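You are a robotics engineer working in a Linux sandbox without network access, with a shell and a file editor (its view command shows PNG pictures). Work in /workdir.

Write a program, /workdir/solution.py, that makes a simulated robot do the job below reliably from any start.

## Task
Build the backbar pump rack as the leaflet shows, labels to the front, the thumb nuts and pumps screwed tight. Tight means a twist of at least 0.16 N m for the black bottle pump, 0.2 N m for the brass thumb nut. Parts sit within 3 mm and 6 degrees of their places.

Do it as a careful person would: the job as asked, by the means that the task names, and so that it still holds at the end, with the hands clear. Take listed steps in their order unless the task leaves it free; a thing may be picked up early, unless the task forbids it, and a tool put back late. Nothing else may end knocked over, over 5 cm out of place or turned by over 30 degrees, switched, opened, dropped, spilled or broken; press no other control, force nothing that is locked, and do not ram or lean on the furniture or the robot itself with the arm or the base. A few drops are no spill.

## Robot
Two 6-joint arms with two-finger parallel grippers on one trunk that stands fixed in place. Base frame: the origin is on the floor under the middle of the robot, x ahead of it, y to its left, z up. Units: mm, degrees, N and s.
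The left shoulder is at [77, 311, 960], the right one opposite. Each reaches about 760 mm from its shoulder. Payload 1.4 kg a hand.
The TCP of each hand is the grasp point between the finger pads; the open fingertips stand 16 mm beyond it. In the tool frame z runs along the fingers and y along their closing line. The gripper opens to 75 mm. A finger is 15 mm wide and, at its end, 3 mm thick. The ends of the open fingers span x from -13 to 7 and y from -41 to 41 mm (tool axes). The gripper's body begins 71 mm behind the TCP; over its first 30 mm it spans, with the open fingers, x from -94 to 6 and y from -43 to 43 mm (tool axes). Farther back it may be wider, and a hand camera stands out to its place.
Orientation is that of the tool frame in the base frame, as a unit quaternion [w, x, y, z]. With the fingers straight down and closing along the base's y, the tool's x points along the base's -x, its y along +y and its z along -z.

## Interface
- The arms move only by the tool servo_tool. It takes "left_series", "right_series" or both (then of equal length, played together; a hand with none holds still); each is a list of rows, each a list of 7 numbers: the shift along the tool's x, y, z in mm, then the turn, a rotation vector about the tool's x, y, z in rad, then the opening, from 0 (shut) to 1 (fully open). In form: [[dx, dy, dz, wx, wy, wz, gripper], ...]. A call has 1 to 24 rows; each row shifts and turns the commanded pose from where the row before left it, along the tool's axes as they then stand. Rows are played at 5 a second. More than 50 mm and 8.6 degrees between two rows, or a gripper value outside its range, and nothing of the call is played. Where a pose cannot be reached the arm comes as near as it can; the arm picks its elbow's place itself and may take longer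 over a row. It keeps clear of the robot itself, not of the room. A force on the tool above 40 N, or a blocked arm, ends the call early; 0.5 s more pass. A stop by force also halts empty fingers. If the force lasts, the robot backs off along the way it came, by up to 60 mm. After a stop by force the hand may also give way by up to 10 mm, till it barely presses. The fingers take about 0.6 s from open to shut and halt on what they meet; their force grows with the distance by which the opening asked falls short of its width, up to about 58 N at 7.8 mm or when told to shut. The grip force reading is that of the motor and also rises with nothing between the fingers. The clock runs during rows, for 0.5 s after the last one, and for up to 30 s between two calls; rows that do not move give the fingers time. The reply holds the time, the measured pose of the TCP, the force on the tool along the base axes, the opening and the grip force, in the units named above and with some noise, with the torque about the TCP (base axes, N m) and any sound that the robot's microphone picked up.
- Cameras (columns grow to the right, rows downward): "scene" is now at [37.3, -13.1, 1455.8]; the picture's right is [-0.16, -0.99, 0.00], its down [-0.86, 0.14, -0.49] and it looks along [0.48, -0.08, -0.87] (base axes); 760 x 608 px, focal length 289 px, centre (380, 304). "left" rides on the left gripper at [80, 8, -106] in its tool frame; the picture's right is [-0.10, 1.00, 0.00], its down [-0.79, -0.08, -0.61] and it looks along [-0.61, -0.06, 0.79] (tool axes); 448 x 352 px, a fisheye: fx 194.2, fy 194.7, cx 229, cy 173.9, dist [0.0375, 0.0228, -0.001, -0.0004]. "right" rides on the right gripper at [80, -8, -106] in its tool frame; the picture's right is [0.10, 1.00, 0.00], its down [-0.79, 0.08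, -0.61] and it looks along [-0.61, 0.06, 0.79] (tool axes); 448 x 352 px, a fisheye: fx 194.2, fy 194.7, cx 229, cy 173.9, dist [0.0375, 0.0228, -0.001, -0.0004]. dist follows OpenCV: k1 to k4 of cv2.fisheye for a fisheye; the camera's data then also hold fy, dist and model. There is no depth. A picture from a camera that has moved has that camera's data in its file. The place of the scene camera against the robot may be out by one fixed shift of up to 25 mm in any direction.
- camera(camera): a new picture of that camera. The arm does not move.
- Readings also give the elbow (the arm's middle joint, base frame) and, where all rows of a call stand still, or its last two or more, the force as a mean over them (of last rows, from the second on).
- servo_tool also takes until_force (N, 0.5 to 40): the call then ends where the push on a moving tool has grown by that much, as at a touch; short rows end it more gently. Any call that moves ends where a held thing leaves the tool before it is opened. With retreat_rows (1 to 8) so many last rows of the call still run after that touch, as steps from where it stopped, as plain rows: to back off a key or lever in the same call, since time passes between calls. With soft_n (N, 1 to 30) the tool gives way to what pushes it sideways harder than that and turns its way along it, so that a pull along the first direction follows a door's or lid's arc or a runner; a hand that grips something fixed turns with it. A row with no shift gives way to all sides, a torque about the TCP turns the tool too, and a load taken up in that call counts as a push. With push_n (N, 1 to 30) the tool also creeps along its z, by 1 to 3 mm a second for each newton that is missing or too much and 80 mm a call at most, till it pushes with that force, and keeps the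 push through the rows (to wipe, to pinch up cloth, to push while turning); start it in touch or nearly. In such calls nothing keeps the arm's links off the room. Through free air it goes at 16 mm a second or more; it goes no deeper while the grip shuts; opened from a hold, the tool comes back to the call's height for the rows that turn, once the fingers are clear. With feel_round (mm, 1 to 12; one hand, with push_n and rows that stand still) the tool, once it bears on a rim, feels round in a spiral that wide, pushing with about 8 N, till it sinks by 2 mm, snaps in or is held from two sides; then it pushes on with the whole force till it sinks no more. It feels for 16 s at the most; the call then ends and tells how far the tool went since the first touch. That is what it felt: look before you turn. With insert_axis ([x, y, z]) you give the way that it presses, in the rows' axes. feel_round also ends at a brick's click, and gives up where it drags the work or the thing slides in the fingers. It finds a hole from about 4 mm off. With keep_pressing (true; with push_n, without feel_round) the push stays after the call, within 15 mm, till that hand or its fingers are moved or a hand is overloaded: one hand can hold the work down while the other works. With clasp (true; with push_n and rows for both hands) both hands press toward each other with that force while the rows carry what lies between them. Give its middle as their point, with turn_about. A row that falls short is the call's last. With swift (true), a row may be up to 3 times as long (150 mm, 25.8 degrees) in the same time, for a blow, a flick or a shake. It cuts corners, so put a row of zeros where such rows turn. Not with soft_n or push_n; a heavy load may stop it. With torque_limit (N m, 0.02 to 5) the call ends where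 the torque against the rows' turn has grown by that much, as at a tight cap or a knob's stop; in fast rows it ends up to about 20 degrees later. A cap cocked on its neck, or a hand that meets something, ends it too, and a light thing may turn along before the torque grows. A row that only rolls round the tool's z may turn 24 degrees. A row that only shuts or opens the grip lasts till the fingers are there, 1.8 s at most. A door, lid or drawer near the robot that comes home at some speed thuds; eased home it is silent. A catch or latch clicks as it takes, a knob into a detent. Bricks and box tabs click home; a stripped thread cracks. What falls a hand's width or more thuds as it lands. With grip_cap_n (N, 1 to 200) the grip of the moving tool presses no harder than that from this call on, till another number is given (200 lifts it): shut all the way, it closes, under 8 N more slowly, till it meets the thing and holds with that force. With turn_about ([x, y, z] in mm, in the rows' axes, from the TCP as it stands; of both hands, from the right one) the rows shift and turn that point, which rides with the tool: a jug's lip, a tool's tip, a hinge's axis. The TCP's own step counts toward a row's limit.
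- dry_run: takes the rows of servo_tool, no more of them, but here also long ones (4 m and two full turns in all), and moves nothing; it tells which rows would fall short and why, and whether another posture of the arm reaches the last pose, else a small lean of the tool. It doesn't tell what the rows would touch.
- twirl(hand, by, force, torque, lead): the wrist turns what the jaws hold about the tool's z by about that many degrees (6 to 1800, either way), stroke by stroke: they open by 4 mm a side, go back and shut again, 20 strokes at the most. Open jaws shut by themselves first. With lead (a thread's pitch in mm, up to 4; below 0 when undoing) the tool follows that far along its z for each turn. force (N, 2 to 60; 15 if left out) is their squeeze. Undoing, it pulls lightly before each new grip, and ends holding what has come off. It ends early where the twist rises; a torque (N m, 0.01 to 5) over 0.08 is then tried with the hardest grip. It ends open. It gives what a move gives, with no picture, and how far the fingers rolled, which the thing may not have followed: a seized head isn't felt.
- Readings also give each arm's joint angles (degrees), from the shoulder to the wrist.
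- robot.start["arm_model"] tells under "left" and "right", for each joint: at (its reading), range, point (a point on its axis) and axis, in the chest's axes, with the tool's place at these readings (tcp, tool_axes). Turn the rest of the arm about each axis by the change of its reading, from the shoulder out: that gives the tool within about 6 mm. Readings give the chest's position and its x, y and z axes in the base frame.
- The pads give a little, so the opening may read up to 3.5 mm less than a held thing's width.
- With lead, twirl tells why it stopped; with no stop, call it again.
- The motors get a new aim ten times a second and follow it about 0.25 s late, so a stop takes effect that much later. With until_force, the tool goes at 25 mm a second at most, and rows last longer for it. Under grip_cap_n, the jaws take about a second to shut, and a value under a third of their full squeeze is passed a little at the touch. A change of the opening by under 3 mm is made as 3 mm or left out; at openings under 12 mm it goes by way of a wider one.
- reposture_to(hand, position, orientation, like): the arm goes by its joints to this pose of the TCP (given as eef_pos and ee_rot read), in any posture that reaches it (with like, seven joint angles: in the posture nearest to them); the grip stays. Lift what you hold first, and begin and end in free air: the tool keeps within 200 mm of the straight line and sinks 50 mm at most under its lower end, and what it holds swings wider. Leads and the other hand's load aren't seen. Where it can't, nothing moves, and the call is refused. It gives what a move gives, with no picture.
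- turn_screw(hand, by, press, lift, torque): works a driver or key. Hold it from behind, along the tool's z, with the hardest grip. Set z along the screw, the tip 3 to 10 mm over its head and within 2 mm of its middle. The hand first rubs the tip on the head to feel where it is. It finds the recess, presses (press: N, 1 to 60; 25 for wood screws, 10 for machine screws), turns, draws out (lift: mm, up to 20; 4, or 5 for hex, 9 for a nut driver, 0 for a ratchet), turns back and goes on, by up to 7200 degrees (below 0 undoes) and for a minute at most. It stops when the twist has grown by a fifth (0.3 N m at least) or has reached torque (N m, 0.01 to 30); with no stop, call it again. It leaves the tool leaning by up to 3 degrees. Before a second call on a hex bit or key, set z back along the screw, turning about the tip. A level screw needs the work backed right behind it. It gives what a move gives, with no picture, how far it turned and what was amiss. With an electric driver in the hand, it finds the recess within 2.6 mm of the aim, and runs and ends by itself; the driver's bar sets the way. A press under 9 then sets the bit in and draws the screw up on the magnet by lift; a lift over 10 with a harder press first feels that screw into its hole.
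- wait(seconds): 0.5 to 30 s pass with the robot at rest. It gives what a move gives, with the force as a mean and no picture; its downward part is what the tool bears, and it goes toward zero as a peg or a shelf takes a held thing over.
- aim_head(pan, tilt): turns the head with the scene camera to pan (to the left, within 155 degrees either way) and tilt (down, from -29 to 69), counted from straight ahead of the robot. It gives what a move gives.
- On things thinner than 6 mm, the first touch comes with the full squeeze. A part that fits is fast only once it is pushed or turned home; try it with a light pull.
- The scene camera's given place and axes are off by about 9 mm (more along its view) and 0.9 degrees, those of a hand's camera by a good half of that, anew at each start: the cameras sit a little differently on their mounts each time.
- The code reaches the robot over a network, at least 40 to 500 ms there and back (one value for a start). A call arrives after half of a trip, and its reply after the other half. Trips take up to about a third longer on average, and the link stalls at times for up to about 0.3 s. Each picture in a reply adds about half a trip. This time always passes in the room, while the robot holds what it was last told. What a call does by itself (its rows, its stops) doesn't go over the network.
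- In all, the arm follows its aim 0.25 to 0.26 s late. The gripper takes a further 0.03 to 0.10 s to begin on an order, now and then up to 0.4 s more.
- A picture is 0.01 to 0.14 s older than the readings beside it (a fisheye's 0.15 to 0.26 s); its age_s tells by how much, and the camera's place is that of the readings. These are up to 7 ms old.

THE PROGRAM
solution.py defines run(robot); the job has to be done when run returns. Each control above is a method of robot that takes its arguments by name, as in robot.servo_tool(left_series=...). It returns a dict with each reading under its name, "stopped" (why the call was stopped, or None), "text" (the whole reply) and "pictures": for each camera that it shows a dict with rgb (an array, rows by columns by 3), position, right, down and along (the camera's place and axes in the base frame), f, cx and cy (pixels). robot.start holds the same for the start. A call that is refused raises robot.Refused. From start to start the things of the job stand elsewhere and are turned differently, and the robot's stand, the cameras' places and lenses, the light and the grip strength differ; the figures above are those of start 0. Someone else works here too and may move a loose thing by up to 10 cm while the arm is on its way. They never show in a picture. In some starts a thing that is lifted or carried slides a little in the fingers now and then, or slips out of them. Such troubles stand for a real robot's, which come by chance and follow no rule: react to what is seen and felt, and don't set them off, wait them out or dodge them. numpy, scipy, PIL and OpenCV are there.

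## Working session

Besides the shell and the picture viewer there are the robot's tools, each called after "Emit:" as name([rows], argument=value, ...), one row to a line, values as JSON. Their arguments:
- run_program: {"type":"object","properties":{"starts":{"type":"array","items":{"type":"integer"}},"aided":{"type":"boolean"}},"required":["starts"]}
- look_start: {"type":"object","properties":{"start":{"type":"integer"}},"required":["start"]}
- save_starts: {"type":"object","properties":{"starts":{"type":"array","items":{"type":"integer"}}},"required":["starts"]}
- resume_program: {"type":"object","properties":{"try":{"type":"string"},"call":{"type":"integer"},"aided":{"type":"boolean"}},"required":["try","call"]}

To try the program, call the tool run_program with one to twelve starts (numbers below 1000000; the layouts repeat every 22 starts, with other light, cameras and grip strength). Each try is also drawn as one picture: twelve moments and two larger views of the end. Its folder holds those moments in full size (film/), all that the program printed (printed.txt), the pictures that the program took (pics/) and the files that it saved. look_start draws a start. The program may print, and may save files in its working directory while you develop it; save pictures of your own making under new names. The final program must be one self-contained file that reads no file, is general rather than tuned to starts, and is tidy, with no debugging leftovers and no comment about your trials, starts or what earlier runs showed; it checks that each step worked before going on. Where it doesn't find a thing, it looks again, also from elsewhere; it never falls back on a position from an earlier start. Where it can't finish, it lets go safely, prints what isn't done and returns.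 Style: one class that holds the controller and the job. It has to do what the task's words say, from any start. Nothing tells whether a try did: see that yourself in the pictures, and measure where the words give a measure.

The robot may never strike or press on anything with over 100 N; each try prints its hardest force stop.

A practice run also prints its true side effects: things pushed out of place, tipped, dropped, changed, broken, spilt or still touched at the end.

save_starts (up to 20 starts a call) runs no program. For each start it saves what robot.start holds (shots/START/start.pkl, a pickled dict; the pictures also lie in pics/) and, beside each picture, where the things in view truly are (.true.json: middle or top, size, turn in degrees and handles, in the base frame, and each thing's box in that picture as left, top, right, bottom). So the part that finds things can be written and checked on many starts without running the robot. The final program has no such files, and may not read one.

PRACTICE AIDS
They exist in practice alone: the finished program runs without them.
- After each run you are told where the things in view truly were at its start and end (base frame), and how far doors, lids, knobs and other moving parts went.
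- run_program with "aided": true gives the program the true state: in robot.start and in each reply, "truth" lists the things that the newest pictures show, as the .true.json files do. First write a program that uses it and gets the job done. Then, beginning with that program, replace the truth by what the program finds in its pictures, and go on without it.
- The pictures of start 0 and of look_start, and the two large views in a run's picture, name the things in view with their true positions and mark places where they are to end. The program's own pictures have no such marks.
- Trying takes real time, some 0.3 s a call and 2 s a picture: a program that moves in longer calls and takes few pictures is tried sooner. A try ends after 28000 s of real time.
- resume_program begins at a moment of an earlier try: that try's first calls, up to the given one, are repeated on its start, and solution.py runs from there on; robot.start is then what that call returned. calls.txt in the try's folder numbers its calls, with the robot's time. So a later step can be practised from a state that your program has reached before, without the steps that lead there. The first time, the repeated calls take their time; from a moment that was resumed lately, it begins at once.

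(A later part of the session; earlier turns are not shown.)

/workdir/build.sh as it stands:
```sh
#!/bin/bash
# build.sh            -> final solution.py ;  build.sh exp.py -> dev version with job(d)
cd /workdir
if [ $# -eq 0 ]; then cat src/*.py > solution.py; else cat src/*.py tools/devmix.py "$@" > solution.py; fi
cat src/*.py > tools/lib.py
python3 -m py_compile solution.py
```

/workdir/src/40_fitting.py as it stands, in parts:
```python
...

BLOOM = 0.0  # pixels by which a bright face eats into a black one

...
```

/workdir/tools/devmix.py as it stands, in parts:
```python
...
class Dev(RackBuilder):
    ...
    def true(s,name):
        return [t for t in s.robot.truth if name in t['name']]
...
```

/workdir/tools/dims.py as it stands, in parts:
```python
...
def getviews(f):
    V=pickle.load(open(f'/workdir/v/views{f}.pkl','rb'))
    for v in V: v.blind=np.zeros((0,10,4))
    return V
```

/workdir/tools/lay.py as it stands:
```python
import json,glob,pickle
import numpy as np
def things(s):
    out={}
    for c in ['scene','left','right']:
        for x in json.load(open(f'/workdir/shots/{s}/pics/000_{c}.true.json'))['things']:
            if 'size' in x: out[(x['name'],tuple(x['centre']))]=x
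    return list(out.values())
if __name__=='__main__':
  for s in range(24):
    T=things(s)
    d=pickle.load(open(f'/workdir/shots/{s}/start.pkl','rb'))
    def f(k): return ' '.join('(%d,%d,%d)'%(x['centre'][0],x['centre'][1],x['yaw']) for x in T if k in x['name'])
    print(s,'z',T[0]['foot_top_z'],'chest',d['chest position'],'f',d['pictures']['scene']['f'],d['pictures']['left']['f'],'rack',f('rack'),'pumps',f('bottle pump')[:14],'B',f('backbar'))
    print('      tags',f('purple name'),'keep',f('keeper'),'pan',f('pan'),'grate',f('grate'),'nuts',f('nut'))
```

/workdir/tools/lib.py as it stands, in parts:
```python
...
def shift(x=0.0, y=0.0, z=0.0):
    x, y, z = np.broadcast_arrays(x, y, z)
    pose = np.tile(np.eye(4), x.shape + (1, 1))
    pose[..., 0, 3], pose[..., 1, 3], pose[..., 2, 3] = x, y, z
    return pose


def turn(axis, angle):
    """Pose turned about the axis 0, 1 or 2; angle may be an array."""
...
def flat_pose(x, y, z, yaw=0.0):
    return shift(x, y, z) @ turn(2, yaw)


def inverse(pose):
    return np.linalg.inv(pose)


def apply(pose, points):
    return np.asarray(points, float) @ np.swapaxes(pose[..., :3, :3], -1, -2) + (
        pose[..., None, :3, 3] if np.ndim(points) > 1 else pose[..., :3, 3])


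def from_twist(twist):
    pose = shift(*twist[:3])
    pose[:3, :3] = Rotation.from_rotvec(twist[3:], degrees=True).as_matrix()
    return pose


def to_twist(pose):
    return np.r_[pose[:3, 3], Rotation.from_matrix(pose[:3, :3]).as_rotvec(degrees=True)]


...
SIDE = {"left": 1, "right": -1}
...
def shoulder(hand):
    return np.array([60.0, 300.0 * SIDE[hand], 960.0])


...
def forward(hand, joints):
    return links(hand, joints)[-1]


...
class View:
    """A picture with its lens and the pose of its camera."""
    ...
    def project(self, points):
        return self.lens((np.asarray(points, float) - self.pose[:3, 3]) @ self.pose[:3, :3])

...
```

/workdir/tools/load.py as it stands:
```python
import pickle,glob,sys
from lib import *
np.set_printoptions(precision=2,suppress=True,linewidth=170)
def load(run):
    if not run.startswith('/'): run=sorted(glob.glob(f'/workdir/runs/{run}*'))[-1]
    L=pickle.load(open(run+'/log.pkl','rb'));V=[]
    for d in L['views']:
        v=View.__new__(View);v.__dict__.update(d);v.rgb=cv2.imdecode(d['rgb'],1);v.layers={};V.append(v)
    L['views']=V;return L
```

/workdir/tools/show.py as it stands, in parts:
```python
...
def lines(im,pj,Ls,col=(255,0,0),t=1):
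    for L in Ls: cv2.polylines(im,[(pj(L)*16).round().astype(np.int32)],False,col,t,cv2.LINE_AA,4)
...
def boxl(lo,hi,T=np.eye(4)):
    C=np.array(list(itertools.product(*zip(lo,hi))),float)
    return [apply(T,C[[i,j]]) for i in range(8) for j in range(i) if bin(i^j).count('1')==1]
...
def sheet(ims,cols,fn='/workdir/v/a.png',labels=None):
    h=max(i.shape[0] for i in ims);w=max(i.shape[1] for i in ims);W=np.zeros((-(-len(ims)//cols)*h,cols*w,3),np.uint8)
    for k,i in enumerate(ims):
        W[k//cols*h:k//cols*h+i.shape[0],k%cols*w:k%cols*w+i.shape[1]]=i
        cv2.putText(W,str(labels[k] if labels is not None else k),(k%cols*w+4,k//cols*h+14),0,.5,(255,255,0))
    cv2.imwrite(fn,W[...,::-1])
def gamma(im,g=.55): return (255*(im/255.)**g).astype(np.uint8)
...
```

View /workdir/v/a.png

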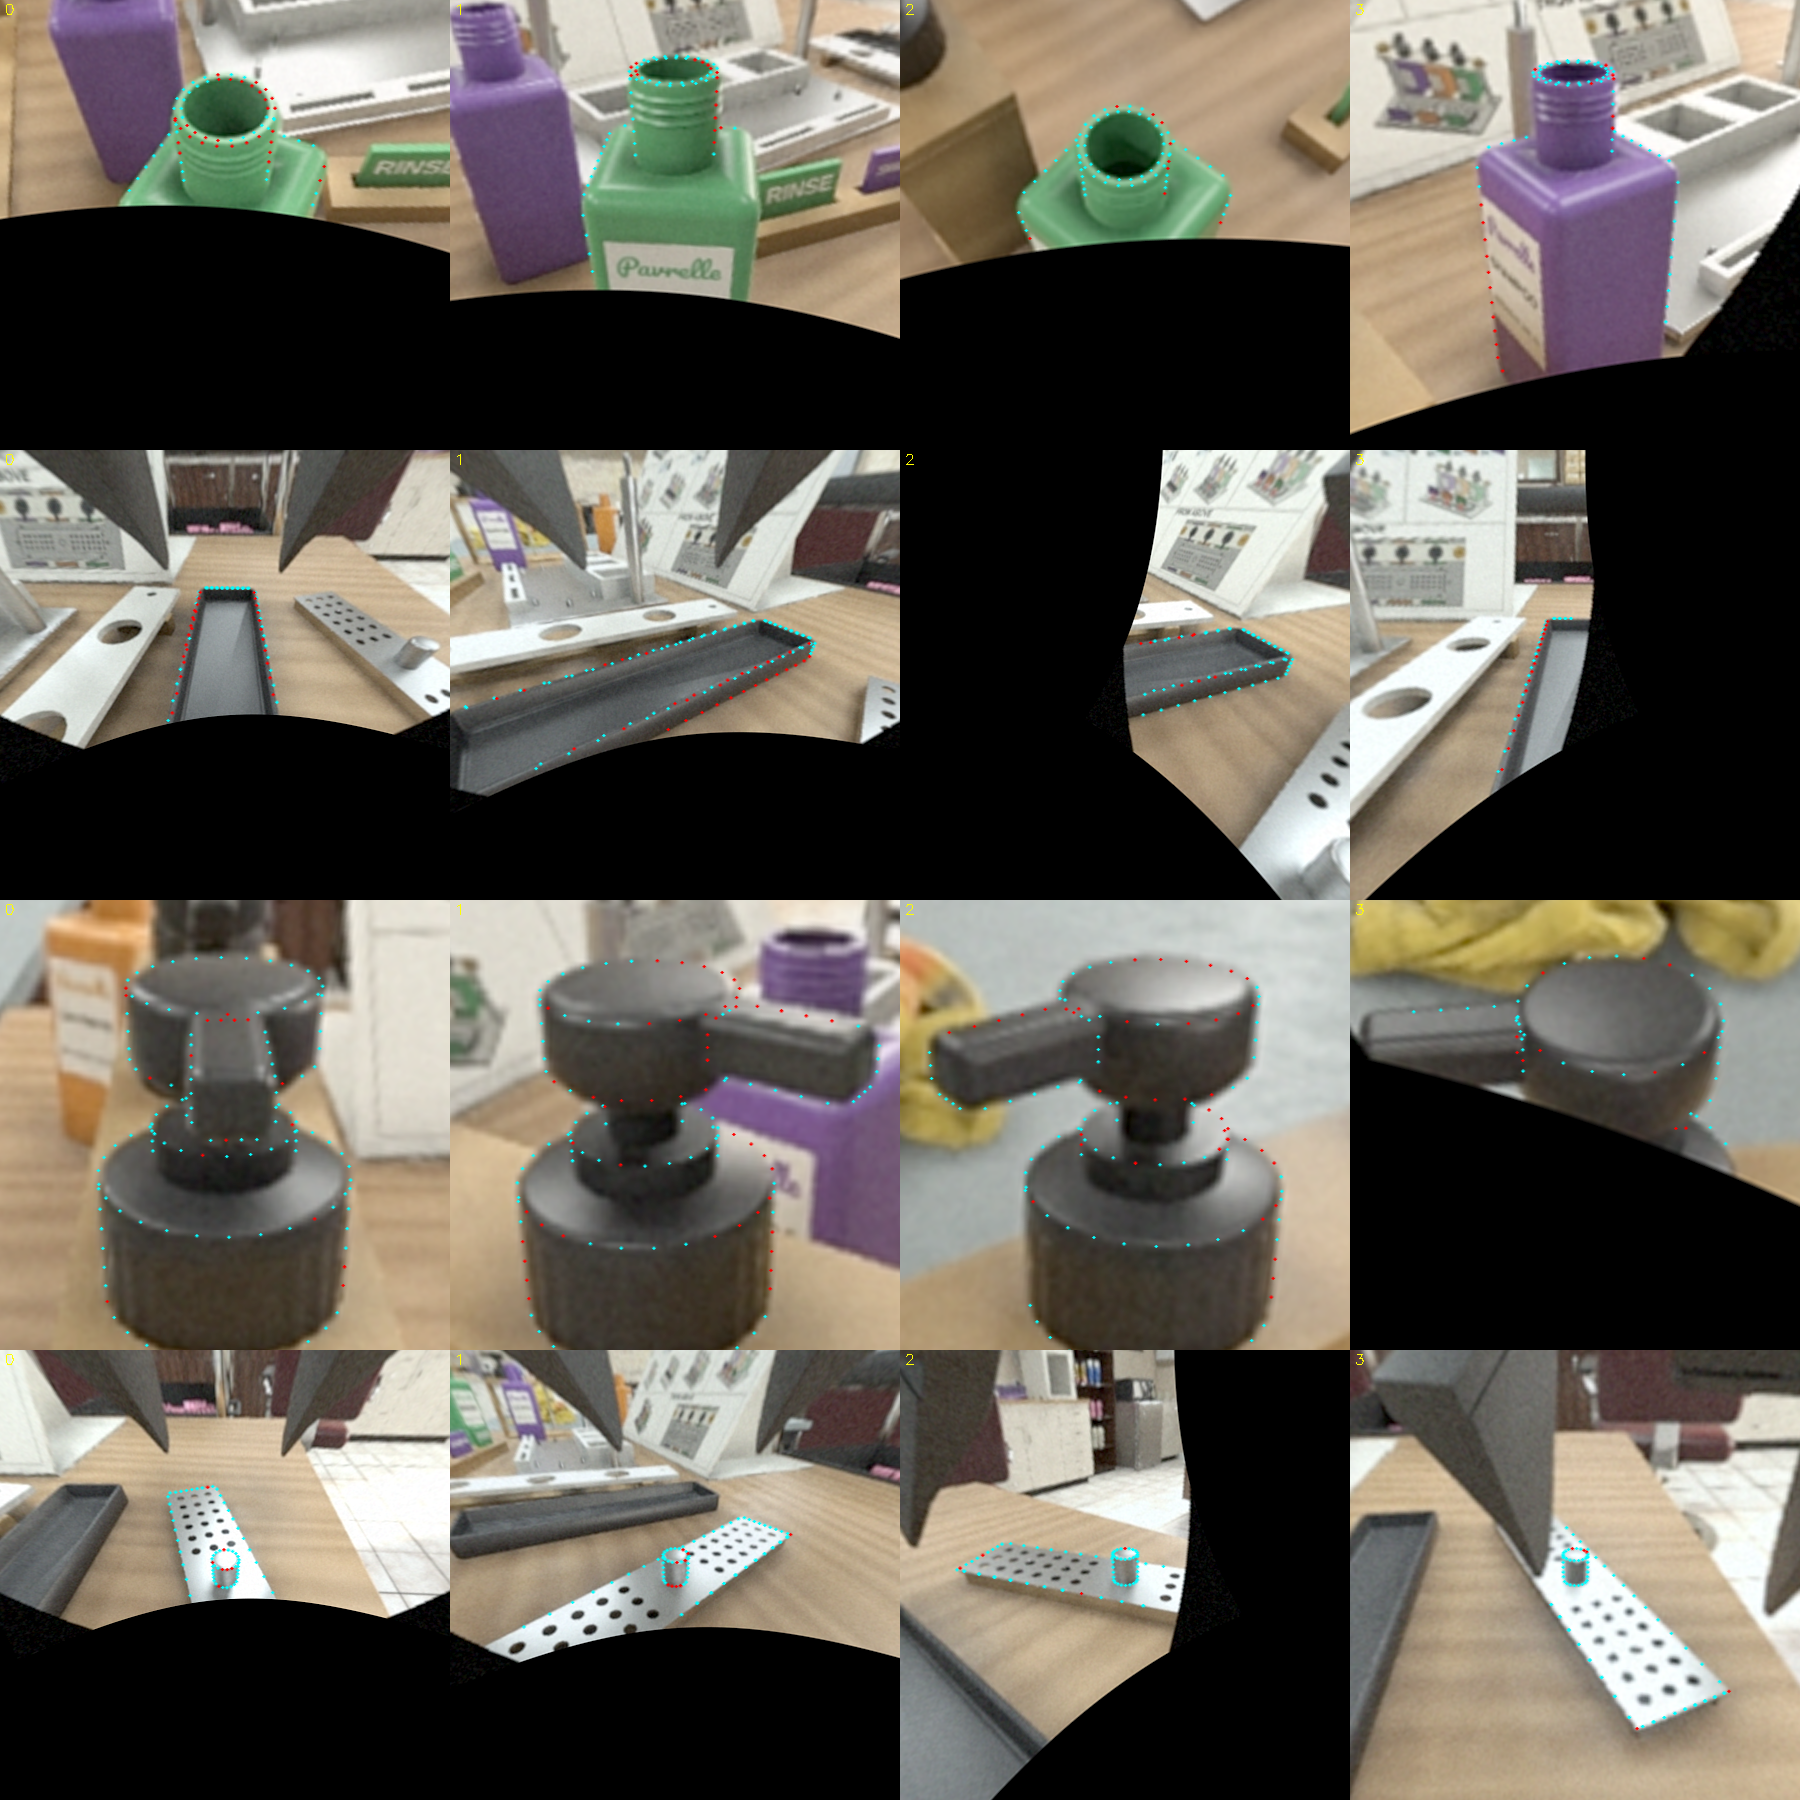

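```bash
cd /workdir && cat > tools/t.py <<'E'
import json,glob,collections
N=collections.defaultdict(list)
for s in range(22):
    for c in ['scene','left','right']:
        for x in json.load(open(f'/workdir/shots/{s}/pics/000_{c}.true.json'))['things']:
            N[x['name']].append((s,{k:v for k,v in x.items() if k not in('name','box')}))
for n,L in N.items():
    print(n,len(L),len({s for s,_ in L}),L[0])
    if any(k in n for k in('stand','rest','leaflet','rack','table','card')): print('    ',sorted({(s,str(x.get('centre',x))) for s,x in L})[:22])
E
python3 tools/t.py | cut -c1-900; cat runs/010_start7/printed.txt | tail -30 | cut -c1-600
```

```text
purple backbar bottle 66 22 (0, {'centre': [518.0, 163.0, 801.0], 'size': [48.0, 48.0, 123.0], 'yaw': 148.0, 'tilt': 0, 'foot_top_z': [740.0, 863.0]})
purple name tag 66 22 (0, {'centre': [405.0, 32.0, 763.0], 'size': [50.0, 5.0, 36.0], 'yaw': -95.0, 'tilt': 0, 'foot_top_z': [745.0, 781.0]})
orange backbar bottle 66 22 (0, {'centre': [572.0, 326.0, 801.0], 'size': [48.0, 48.0, 123.0], 'yaw': -89.0, 'tilt': 0, 'foot_top_z': [740.0, 863.0]})
orange name tag 66 22 (0, {'centre': [399.0, -40.0, 763.0], 'size': [50.0, 5.0, 36.0], 'yaw': -95.0, 'tilt': 0, 'foot_top_z': [745.0, 781.0]})
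green backbar bottle 66 22 (0, {'centre': [749.0, 290.0, 801.0], 'size': [48.0, 48.0, 123.0], 'yaw': 25.0, 'tilt': 0, 'foot_top_z': [740.0, 863.0]})
green name tag 66 22 (0, {'centre': [411.0, 104.0, 763.0], 'size': [50.0, 5.0, 36.0], 'yaw': -95.0, 'tilt': 0, 'foot_top_z': [745.0, 781.0]})
white keeper plate 66 22 (0, {'centre': [549.0, -238.0, 756.0], 'size': [270.0, 40.0, 5.0], 'yaw': -1.0, 'tilt': 0, 'foot_top_z': [754.0, 759.0]})
black drip pan 66 22 (0, {'centre': [632.0, -324.0, 748.0], 'size': [200.0, 49.0, 16.0], 'yaw': 3.0, 'tilt': 0, 'foot_top_z': [740.0, 756.0]})
steel drip grate 66 22 (0, {'centre': [608.0, -409.0, 752.0], 'size': [188.0, 40.0, 25.0], 'yaw': -10.0, 'tilt': 0, 'foot_top_z': [740.0, 765.0]})
black bottle pump 198 22 (0, {'centre': [479.0, 248.0, 816.0], 'size': [32.0, 44.0, 139.0], 'yaw': -90.0, 'tilt': 0, 'foot_top_z': [747.0, 886.0]})
brass thumb nut 132 22 (0, {'centre': [400.0, -163.0, 746.0], 'size': [26.0, 25.0, 13.0], 'yaw': -78.0, 'tilt': 0, 'foot_top_z': [740.0, 753.0]})
wooden tag holder 42 14 (0, {'centre': [405.0, 32.0, 748.0], 'size': [224.0, 32.0, 16.0], 'yaw': -95.0, 'tilt': 0, 'foot_top_z': [740.0, 756.0]})
small yellow t-shirt 36 12 (0, {'centre': [538.0, 558.0, 770.0], 'corners': [[520.0, 649.0, 772.0], [434.0, 488.0, 742.0], [597.0, 473.0, 746.0], [620.0, 645.0, 747.0]], 'top_z': 841.0, 'own_corners': [[522.0, 593.0, 748.0], [520.0, 566.0, 741.0], [452.0, 501.0, 741.0], [638.0, 587.0, 741.0]], 'lies_open': 0.21, 'neck': [563.0, 516.0, 741.0]})
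wooden plate rest 39 13 (1, {'centre': [421.0, -215.0, 747.0], 'size': [44.0, 212.0, 14.0], 'yaw': -92.0, 'tilt': 0, 'foot_top_z': [740.0, 754.0]})
     [(1, '[421.0, -215.0, 747.0]'), (2, '[503.0, -169.0, 747.0]'), (3, '[502.0, -180.0, 747.0]'), (4, '[498.0, -133.0, 747.0]'), (6, '[495.0, -136.0, 747.0]'), (10, '[470.0, -276.0, 747.0]'), (11, '[502.0, -186.0, 747.0]'), (12, '[467.0, -127.0, 747.0]'), (14, '[454.0, -184.0, 747.0]'), (15, '[435.0, -134.0, 747.0]'), (16, '[440.0, -119.0, 747.0]'), (18, '[346.0, -510.0, 747.0]'), (21, '[459.0, -263.0, 747.0]')]
steel pump rack 3 1 (13, {'centre': [524.0, 15.0, 801.0], 'size': [270.0, 150.0, 122.0], 'yaw': -90.0, 'tilt': 0, 'foot_top_z': [740.0, 862.0]})
     [(13, '[524.0, 15.0, 801.0]')]
calib 622 0.19590041666342445 3.959324338 {'left': array([-1.36,  0.09, -0.52,  2.19, -2.75,  1.76, -2.52,  2.87, -4.29,  0.12, -0.24, -0.33]), 'right': array([  0.39,   0.29,  -0.9 ,   1.58,   0.4 ,   2.05,  -5.14,  -0.3 , -10.29,  -0.26,   0.05,   0.1 ])}
unreach (591, -307, 750) -20 25
unreach (560, -200, 750) -20 25
unreach (433, 30, 765) -10 25
unreach (615, 0, 770) 10 50
```

```bash
cd /workdir && cat > tools/t2.py <<'E'
from show import *
ims=[]
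for s in (0,1,2,5,9,12,18,20,21):
    st=pickle.load(open(f'/workdir/shots/{s}/start.pkl','rb'));v=View(st['pictures']['scene'])
    x=np.arange(1000,100,-2.);y=np.arange(700,-700,-2.)
    if s==18: y=y-300;x=x-100
    P=np.dstack([x[:,None]+0*y,y+0*x[:,None],np.full((len(x),len(y)),745)])
    ims.append(cv2.remap(v.rgb,v.project(P).astype(np.float32),None,cv2.INTER_CUBIC)[:,30:-30])
sheet(ims,3,labels=(0,1,2,5,9,12,18,20,21))
E
rm -f v/a.png; python3 tools/t2.py
```

```text
(no output)
```

View /workdir/v/a.png

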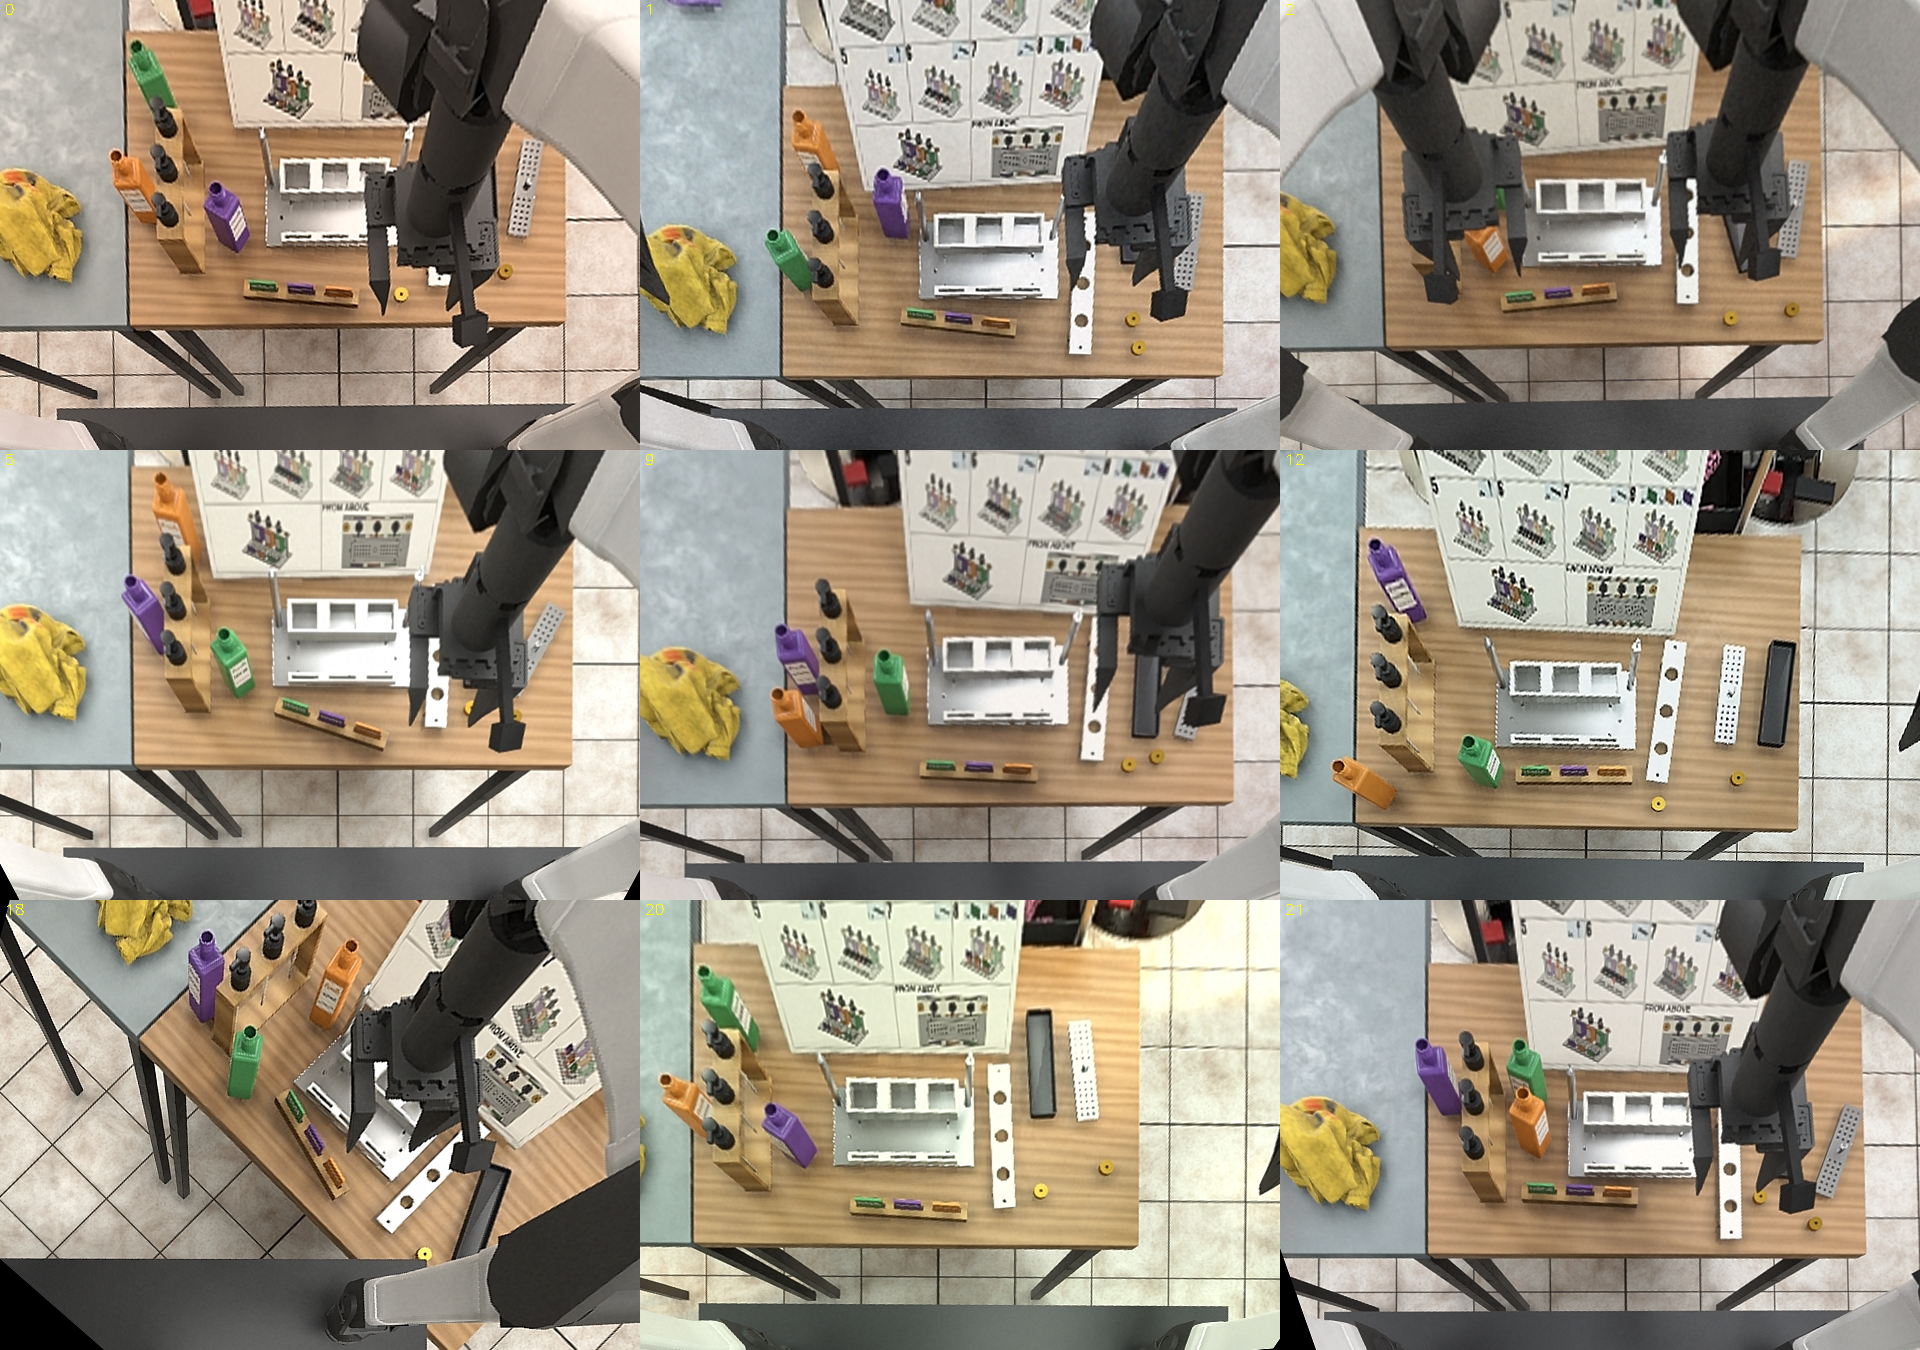

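```bash
cd /workdir && sed -i 's/^BLOOM = 0.0/BLOOM = 0.58/' src/40_fitting.py && ./build.sh && cat > tools/t.py <<'E'
from f_parts import *
D,S=pickle.load(open('/workdir/v/all.pkl','rb'))
V0=getviews('010')
for V,P in S:
    print([ (n,to_twist(inverse(P[0][1])@p)[[0,1,5]].round(1).tolist()) for n,p in P if n=='pump'])
V,P=S[0];R=P[0][1]@shift(.3,0,-4.2)
ims=[]
st=R@shift(-14.5,283,0)
def stand(pj,im):
    lines(im,pj,boxl((-115,-22,97),(115,22,102),st)+boxl((-115,-22,0),(-109,22,97),st)+boxl((109,-22,0),(115,22,97),st))
lf=R@flat_pose(150,-50,0,0)@turn(1,28)
for i in (35,36,38,41,42,23,24,2):
    v=V0[i];at=st[:3,3]+[0,0,60] if i in(35,36,38,41,2) else apply(lf,[0,0,120])
    im,pj=pin(v,at,size=480,span=330 if i in(35,36,38,41,2) else 600);im=gamma(im,.7);stand(pj,im);lines(im,pj,boxl((0,-215,0),(3,215,300),lf),(0,0,255));ims.append(im)
sheet(ims,4)
E
rm -f v/a.png; python3 tools/t.py
```

```text
[('pump', [-90.9, 283.2, -0.0]), ('pump', [-16.0, 283.2, 0.0]), ('pump', [58.8, 283.2, -0.2])]
[('pump', [-91.0, 283.4, 0.0]), ('pump', [-16.0, 283.5, 0.5]), ('pump', [58.7, 283.6, 0.0])]
[('pump', [-90.1, 283.8, 0.3]), ('pump', [-15.2, 283.7, 0.1]), ('pump', [60.0, 283.6, -0.6])]
```

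View /workdir/v/a.png

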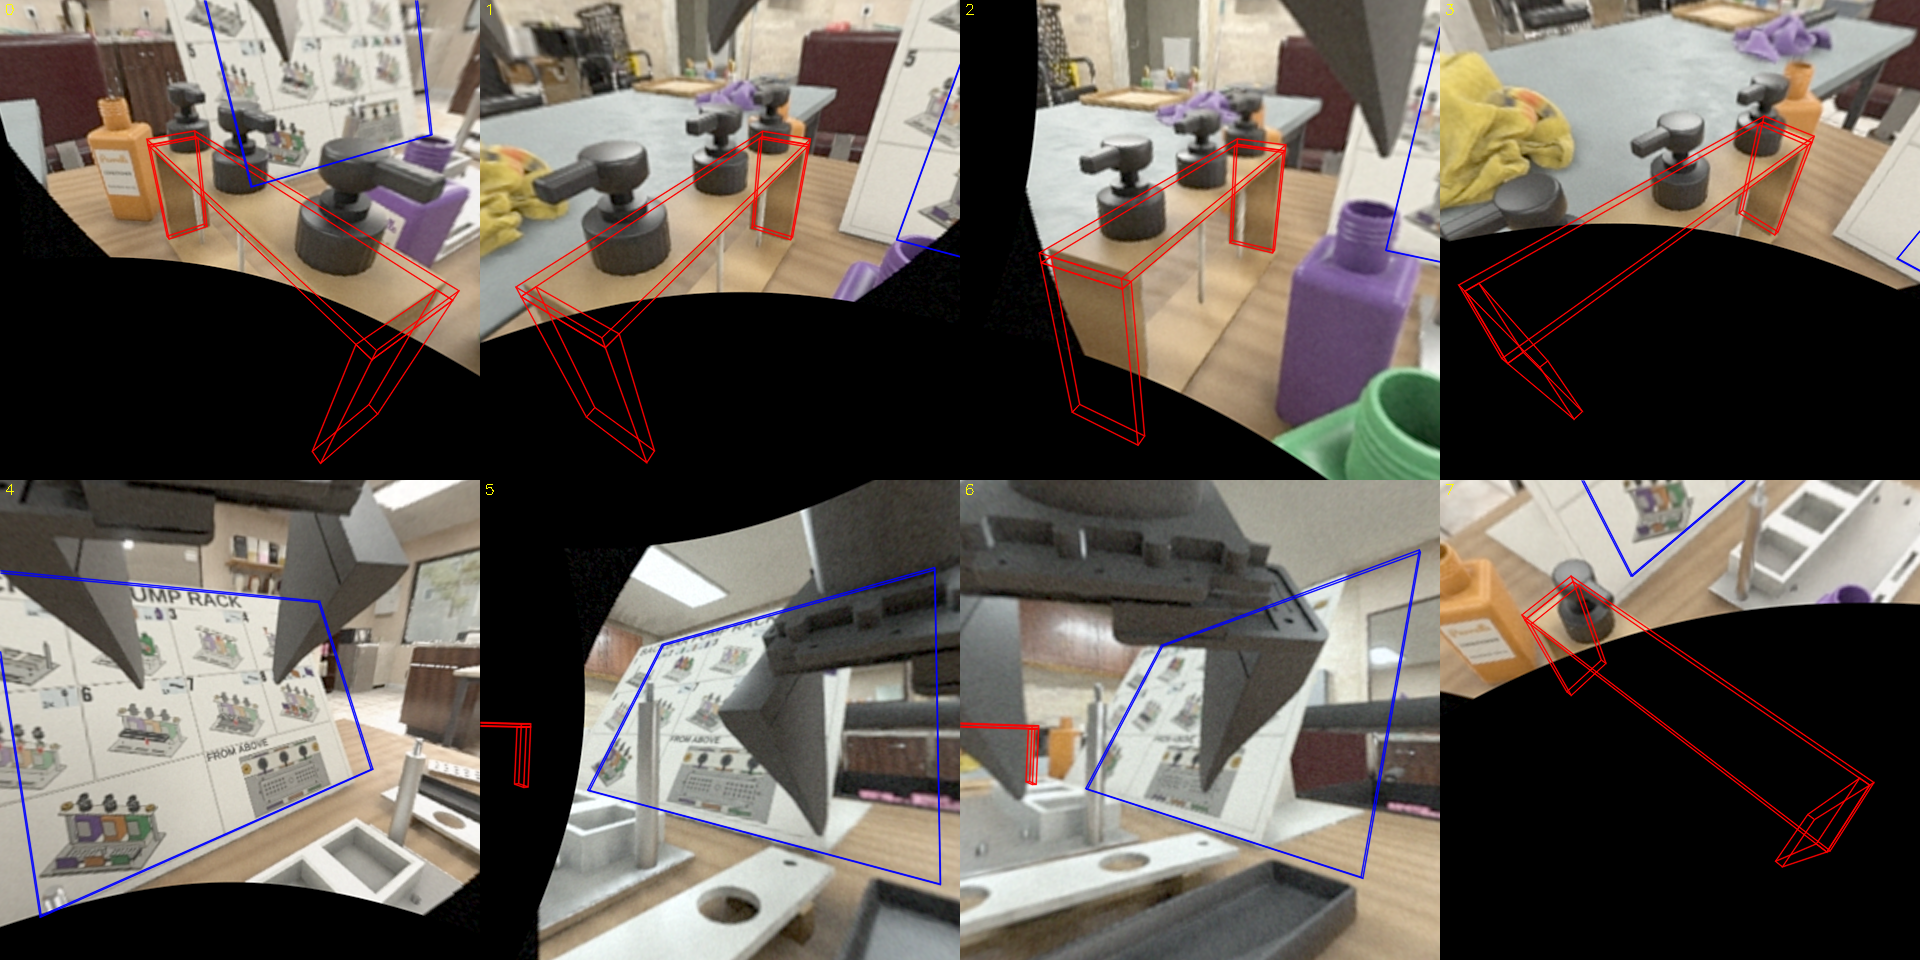

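```bash
cd /workdir && cat > tools/k2.py <<'E'
from f_parts import *
from scipy.optimize import least_squares
D,S=pickle.load(open('/workdir/v/all.pkl','rb'))
GA=[[-23.36,-0.67,9.37,0.02,1.1,0.34],[-7.34,4.06,8.8,0.13,0.81,-1.],[-25.03,-2.15,8.41,0.04,1.2,0.84]]
FM={(7,'left'):[75.87,9.75,-108.56],(7,'right'):[77.42,-8.9,-113.34],(13,'left'):[87.44,7.56,-106.12],(13,'right'):[84.27,-10.14,-104.8],(1,'left'):[74.83,4.1,-105.36],(1,'right'):[76.02,-8.19,-103.67]}
data={}
for f,s,g in zip(['010','13','1'],(7,13,1),GA):
    V=getviews(f);G_=shift(z=4.2)@inverse(from_twist(g))
    st=pickle.load(open(f'/workdir/shots/{s}/start.pkl','rb'))
    for h in SIDE:
        v=View(st['pictures'][h],h);T=shift(*st[h+'_eef_pos']);T[:3,:3]=Rotation.from_quat(st[h+'_ee_rot'],scalar_first=True).as_matrix()
        m=inverse(T)@v.pose;m[:3,3]=FM[s,h]
        W=[v for v in V if v.hand==h]
        data[s,h]=(np.array([v.joints for v in W]),np.array([G_@v.pose for v in W]),m)
def res(x,q,C,m,h,mode):
    B=from_twist(x[12:18]);sh=shift(*shoulder(h))
    P=sh@B@inverse(sh)@forward(h,q+x[:6])@shift(*x[6:9])@m@from_twist(np.r_[0,0,0,x[9:12]])
    E=np.array([np.r_[c[:3,3]-p[:3,3],to_twist(c@inverse(p))[3:]] for p,c in zip(P,C)])
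    if mode=='E': return E
    return np.r_[(E/[.5,.5,.5,.1,.1,.1]).ravel(),x/np.r_[3,3,3,3,3,4,1,1,1,.5,.5,.5,mode]]
for mode in ([1e-3]*6,[10,10,10,1e-3,1e-3,1e-3],[10,10,10,1,1,1e-3]):
  for (s,h),(q,C,m) in data.items():
    r=least_squares(res,np.zeros(18),args=(q,C,m,h,mode));print(s,h,r.x,np.sqrt((res(r.x,q,C,m,h,'E')**2).mean(0)))
  print()
E
python3 tools/k2.py
```

```text
7 left [-1.14  0.43 -1.5   1.98 -2.67  0.93 -0.44  1.37  1.57 -0.17  0.1  -0.87  0.    0.   -0.    0.   -0.    0.  ] [0.92 1.23 1.41 0.2  0.11 0.12]
7 right [ 0.03 -0.04 -0.9   1.18  0.69  2.13 -1.65  0.58 -0.2  -0.57  0.24 -0.08  0.    0.   -0.   -0.   -0.    0.  ] [0.7  1.17 1.1  0.26 0.07 0.14]
13 left [ 0.15 -2.28  1.77 -2.83  0.42  3.67  2.98 -0.43 -0.92  0.02  0.3   0.59 -0.    0.   -0.    0.   -0.   -0.  ] [1.29 2.36 1.86 0.16 0.11 0.1 ]
13 right [ 0.35 -0.66  0.13 -0.6   1.62  3.72  1.25 -0.03 -1.17 -1.02 -0.07 -0.03 -0.   -0.   -0.   -0.   -0.    0.  ] [0.51 0.53 0.67 0.16 0.09 0.14]
1 left [-0.15  0.3  -1.04  1.93  1.33  3.55 -2.08  0.51 -0.14 -0.35  0.21 -0.28  0.    0.    0.    0.   -0.    0.  ] [0.96 1.71 1.69 0.26 0.08 0.09]
1 right [ 0.99 -0.63 -0.21 -0.28  2.25 -2.   -0.25  0.56 -1.   -0.04 -0.02 -0.41  0.    0.    0.   -0.   -0.    0.  ] [0.43 0.48 0.66 0.22 0.08 0.13]

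7 left [-0.86 -0.5  -0.69  2.16 -2.66  1.48  0.01  0.73 -0.64 -0.2   0.03 -0.49  6.33  2.63 -3.37  0.   -0.    0.  ] [0.31 0.56 0.68 0.17 0.09 0.12]
7 right [ 0.11 -0.49 -0.36  1.14  0.7   2.22 -0.88  0.58 -1.25 -0.6   0.22 -0.13  3.13  0.22 -1.25 -0.   -0.    0.  ] [0.54 0.88 1.08 0.25 0.08 0.15]
13 left [ -0.17  -0.58  -0.87  -2.06   0.44   2.93  -0.11   0.21  -1.36   0.15   0.44   0.13 -11.55  -0.6   -2.9    0.    -0.     0.  ] [0.29 0.48 0.35 0.15 0.08 0.1 ]
13 right [ 0.35 -0.52 -0.21 -0.43  1.62  3.74  0.5   0.07 -1.46 -1.   -0.06 -0.05 -1.14 -0.65 -1.18 -0.   -0.    0.  ] [0.39 0.52 0.66 0.16 0.08 0.14]
1 left [ 0.28 -0.94 -0.06  2.29  1.29  4.26 -0.05 -0.03 -0.93 -0.41  0.16  0.06  8.88  0.79 -3.29  0.   -0.   -0.  ] [0.28 0.46 0.61 0.25 0.08 0.09]
1 right [ 0.73 -0.81 -0.24 -0.05  2.26 -2.37  0.14  0.28 -1.31 -0.07 -0.03 -0.26  0.35  2.62 -1.36 -0.   -0.    0.  ] [0.27 0.41 0.52 0.21 0.07 0.13]

7 left [-0.88  0.11 -0.49  2.03 -2.77  1.53  0.05  0.84 -0.88  0.02 -0.01 -0.59  6.98  2.64 -4.29  0.1  -0.9   0.  ] [0.31 0.48 0.32 0.04 0.06 0.1 ]
7 right [ 0.21  0.34 -0.1   0.82  0.35  2.57 -0.91  0.65 -1.45 -0.25  0.19 -0.19  3.68 -1.31 -2.02 -0.04 -1.18  0.  ] [0.29 0.37 0.19 0.05 0.06 0.1 ]
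13 left [ -0.18   0.03  -0.75  -2.16   0.37   2.96  -0.06   0.2   -1.2    0.23   0.41   0.11 -11.34  -0.44  -2.91  -0.08  -0.72   0.  ] [0.3  0.47 0.27 0.06 0.06 0.11]
13 right [ 0.3   0.04 -0.07 -0.57  1.21  3.85  0.4   0.07 -1.48 -0.76 -0.02 -0.01 -0.7  -1.34 -1.85 -0.11 -0.91  0.  ] [0.39 0.53 0.26 0.06 0.07 0.12]
1 left [ 0.27 -0.02  0.16  2.1   0.99  4.33 -0.02 -0.   -0.54 -0.21  0.11  0.    9.54  1.41 -3.32 -0.11 -1.21 -0.  ] [0.18 0.42 0.25 0.06 0.04 0.08]
1 right [ 0.68  0.19 -0.02 -0.32  1.93 -2.31 -0.05  0.28 -1.22  0.15  0.05 -0.2   0.53  1.98 -1.31  0.04 -1.23  0.  ] [0.24 0.39 0.26 0.05 0.05 0.11]
```

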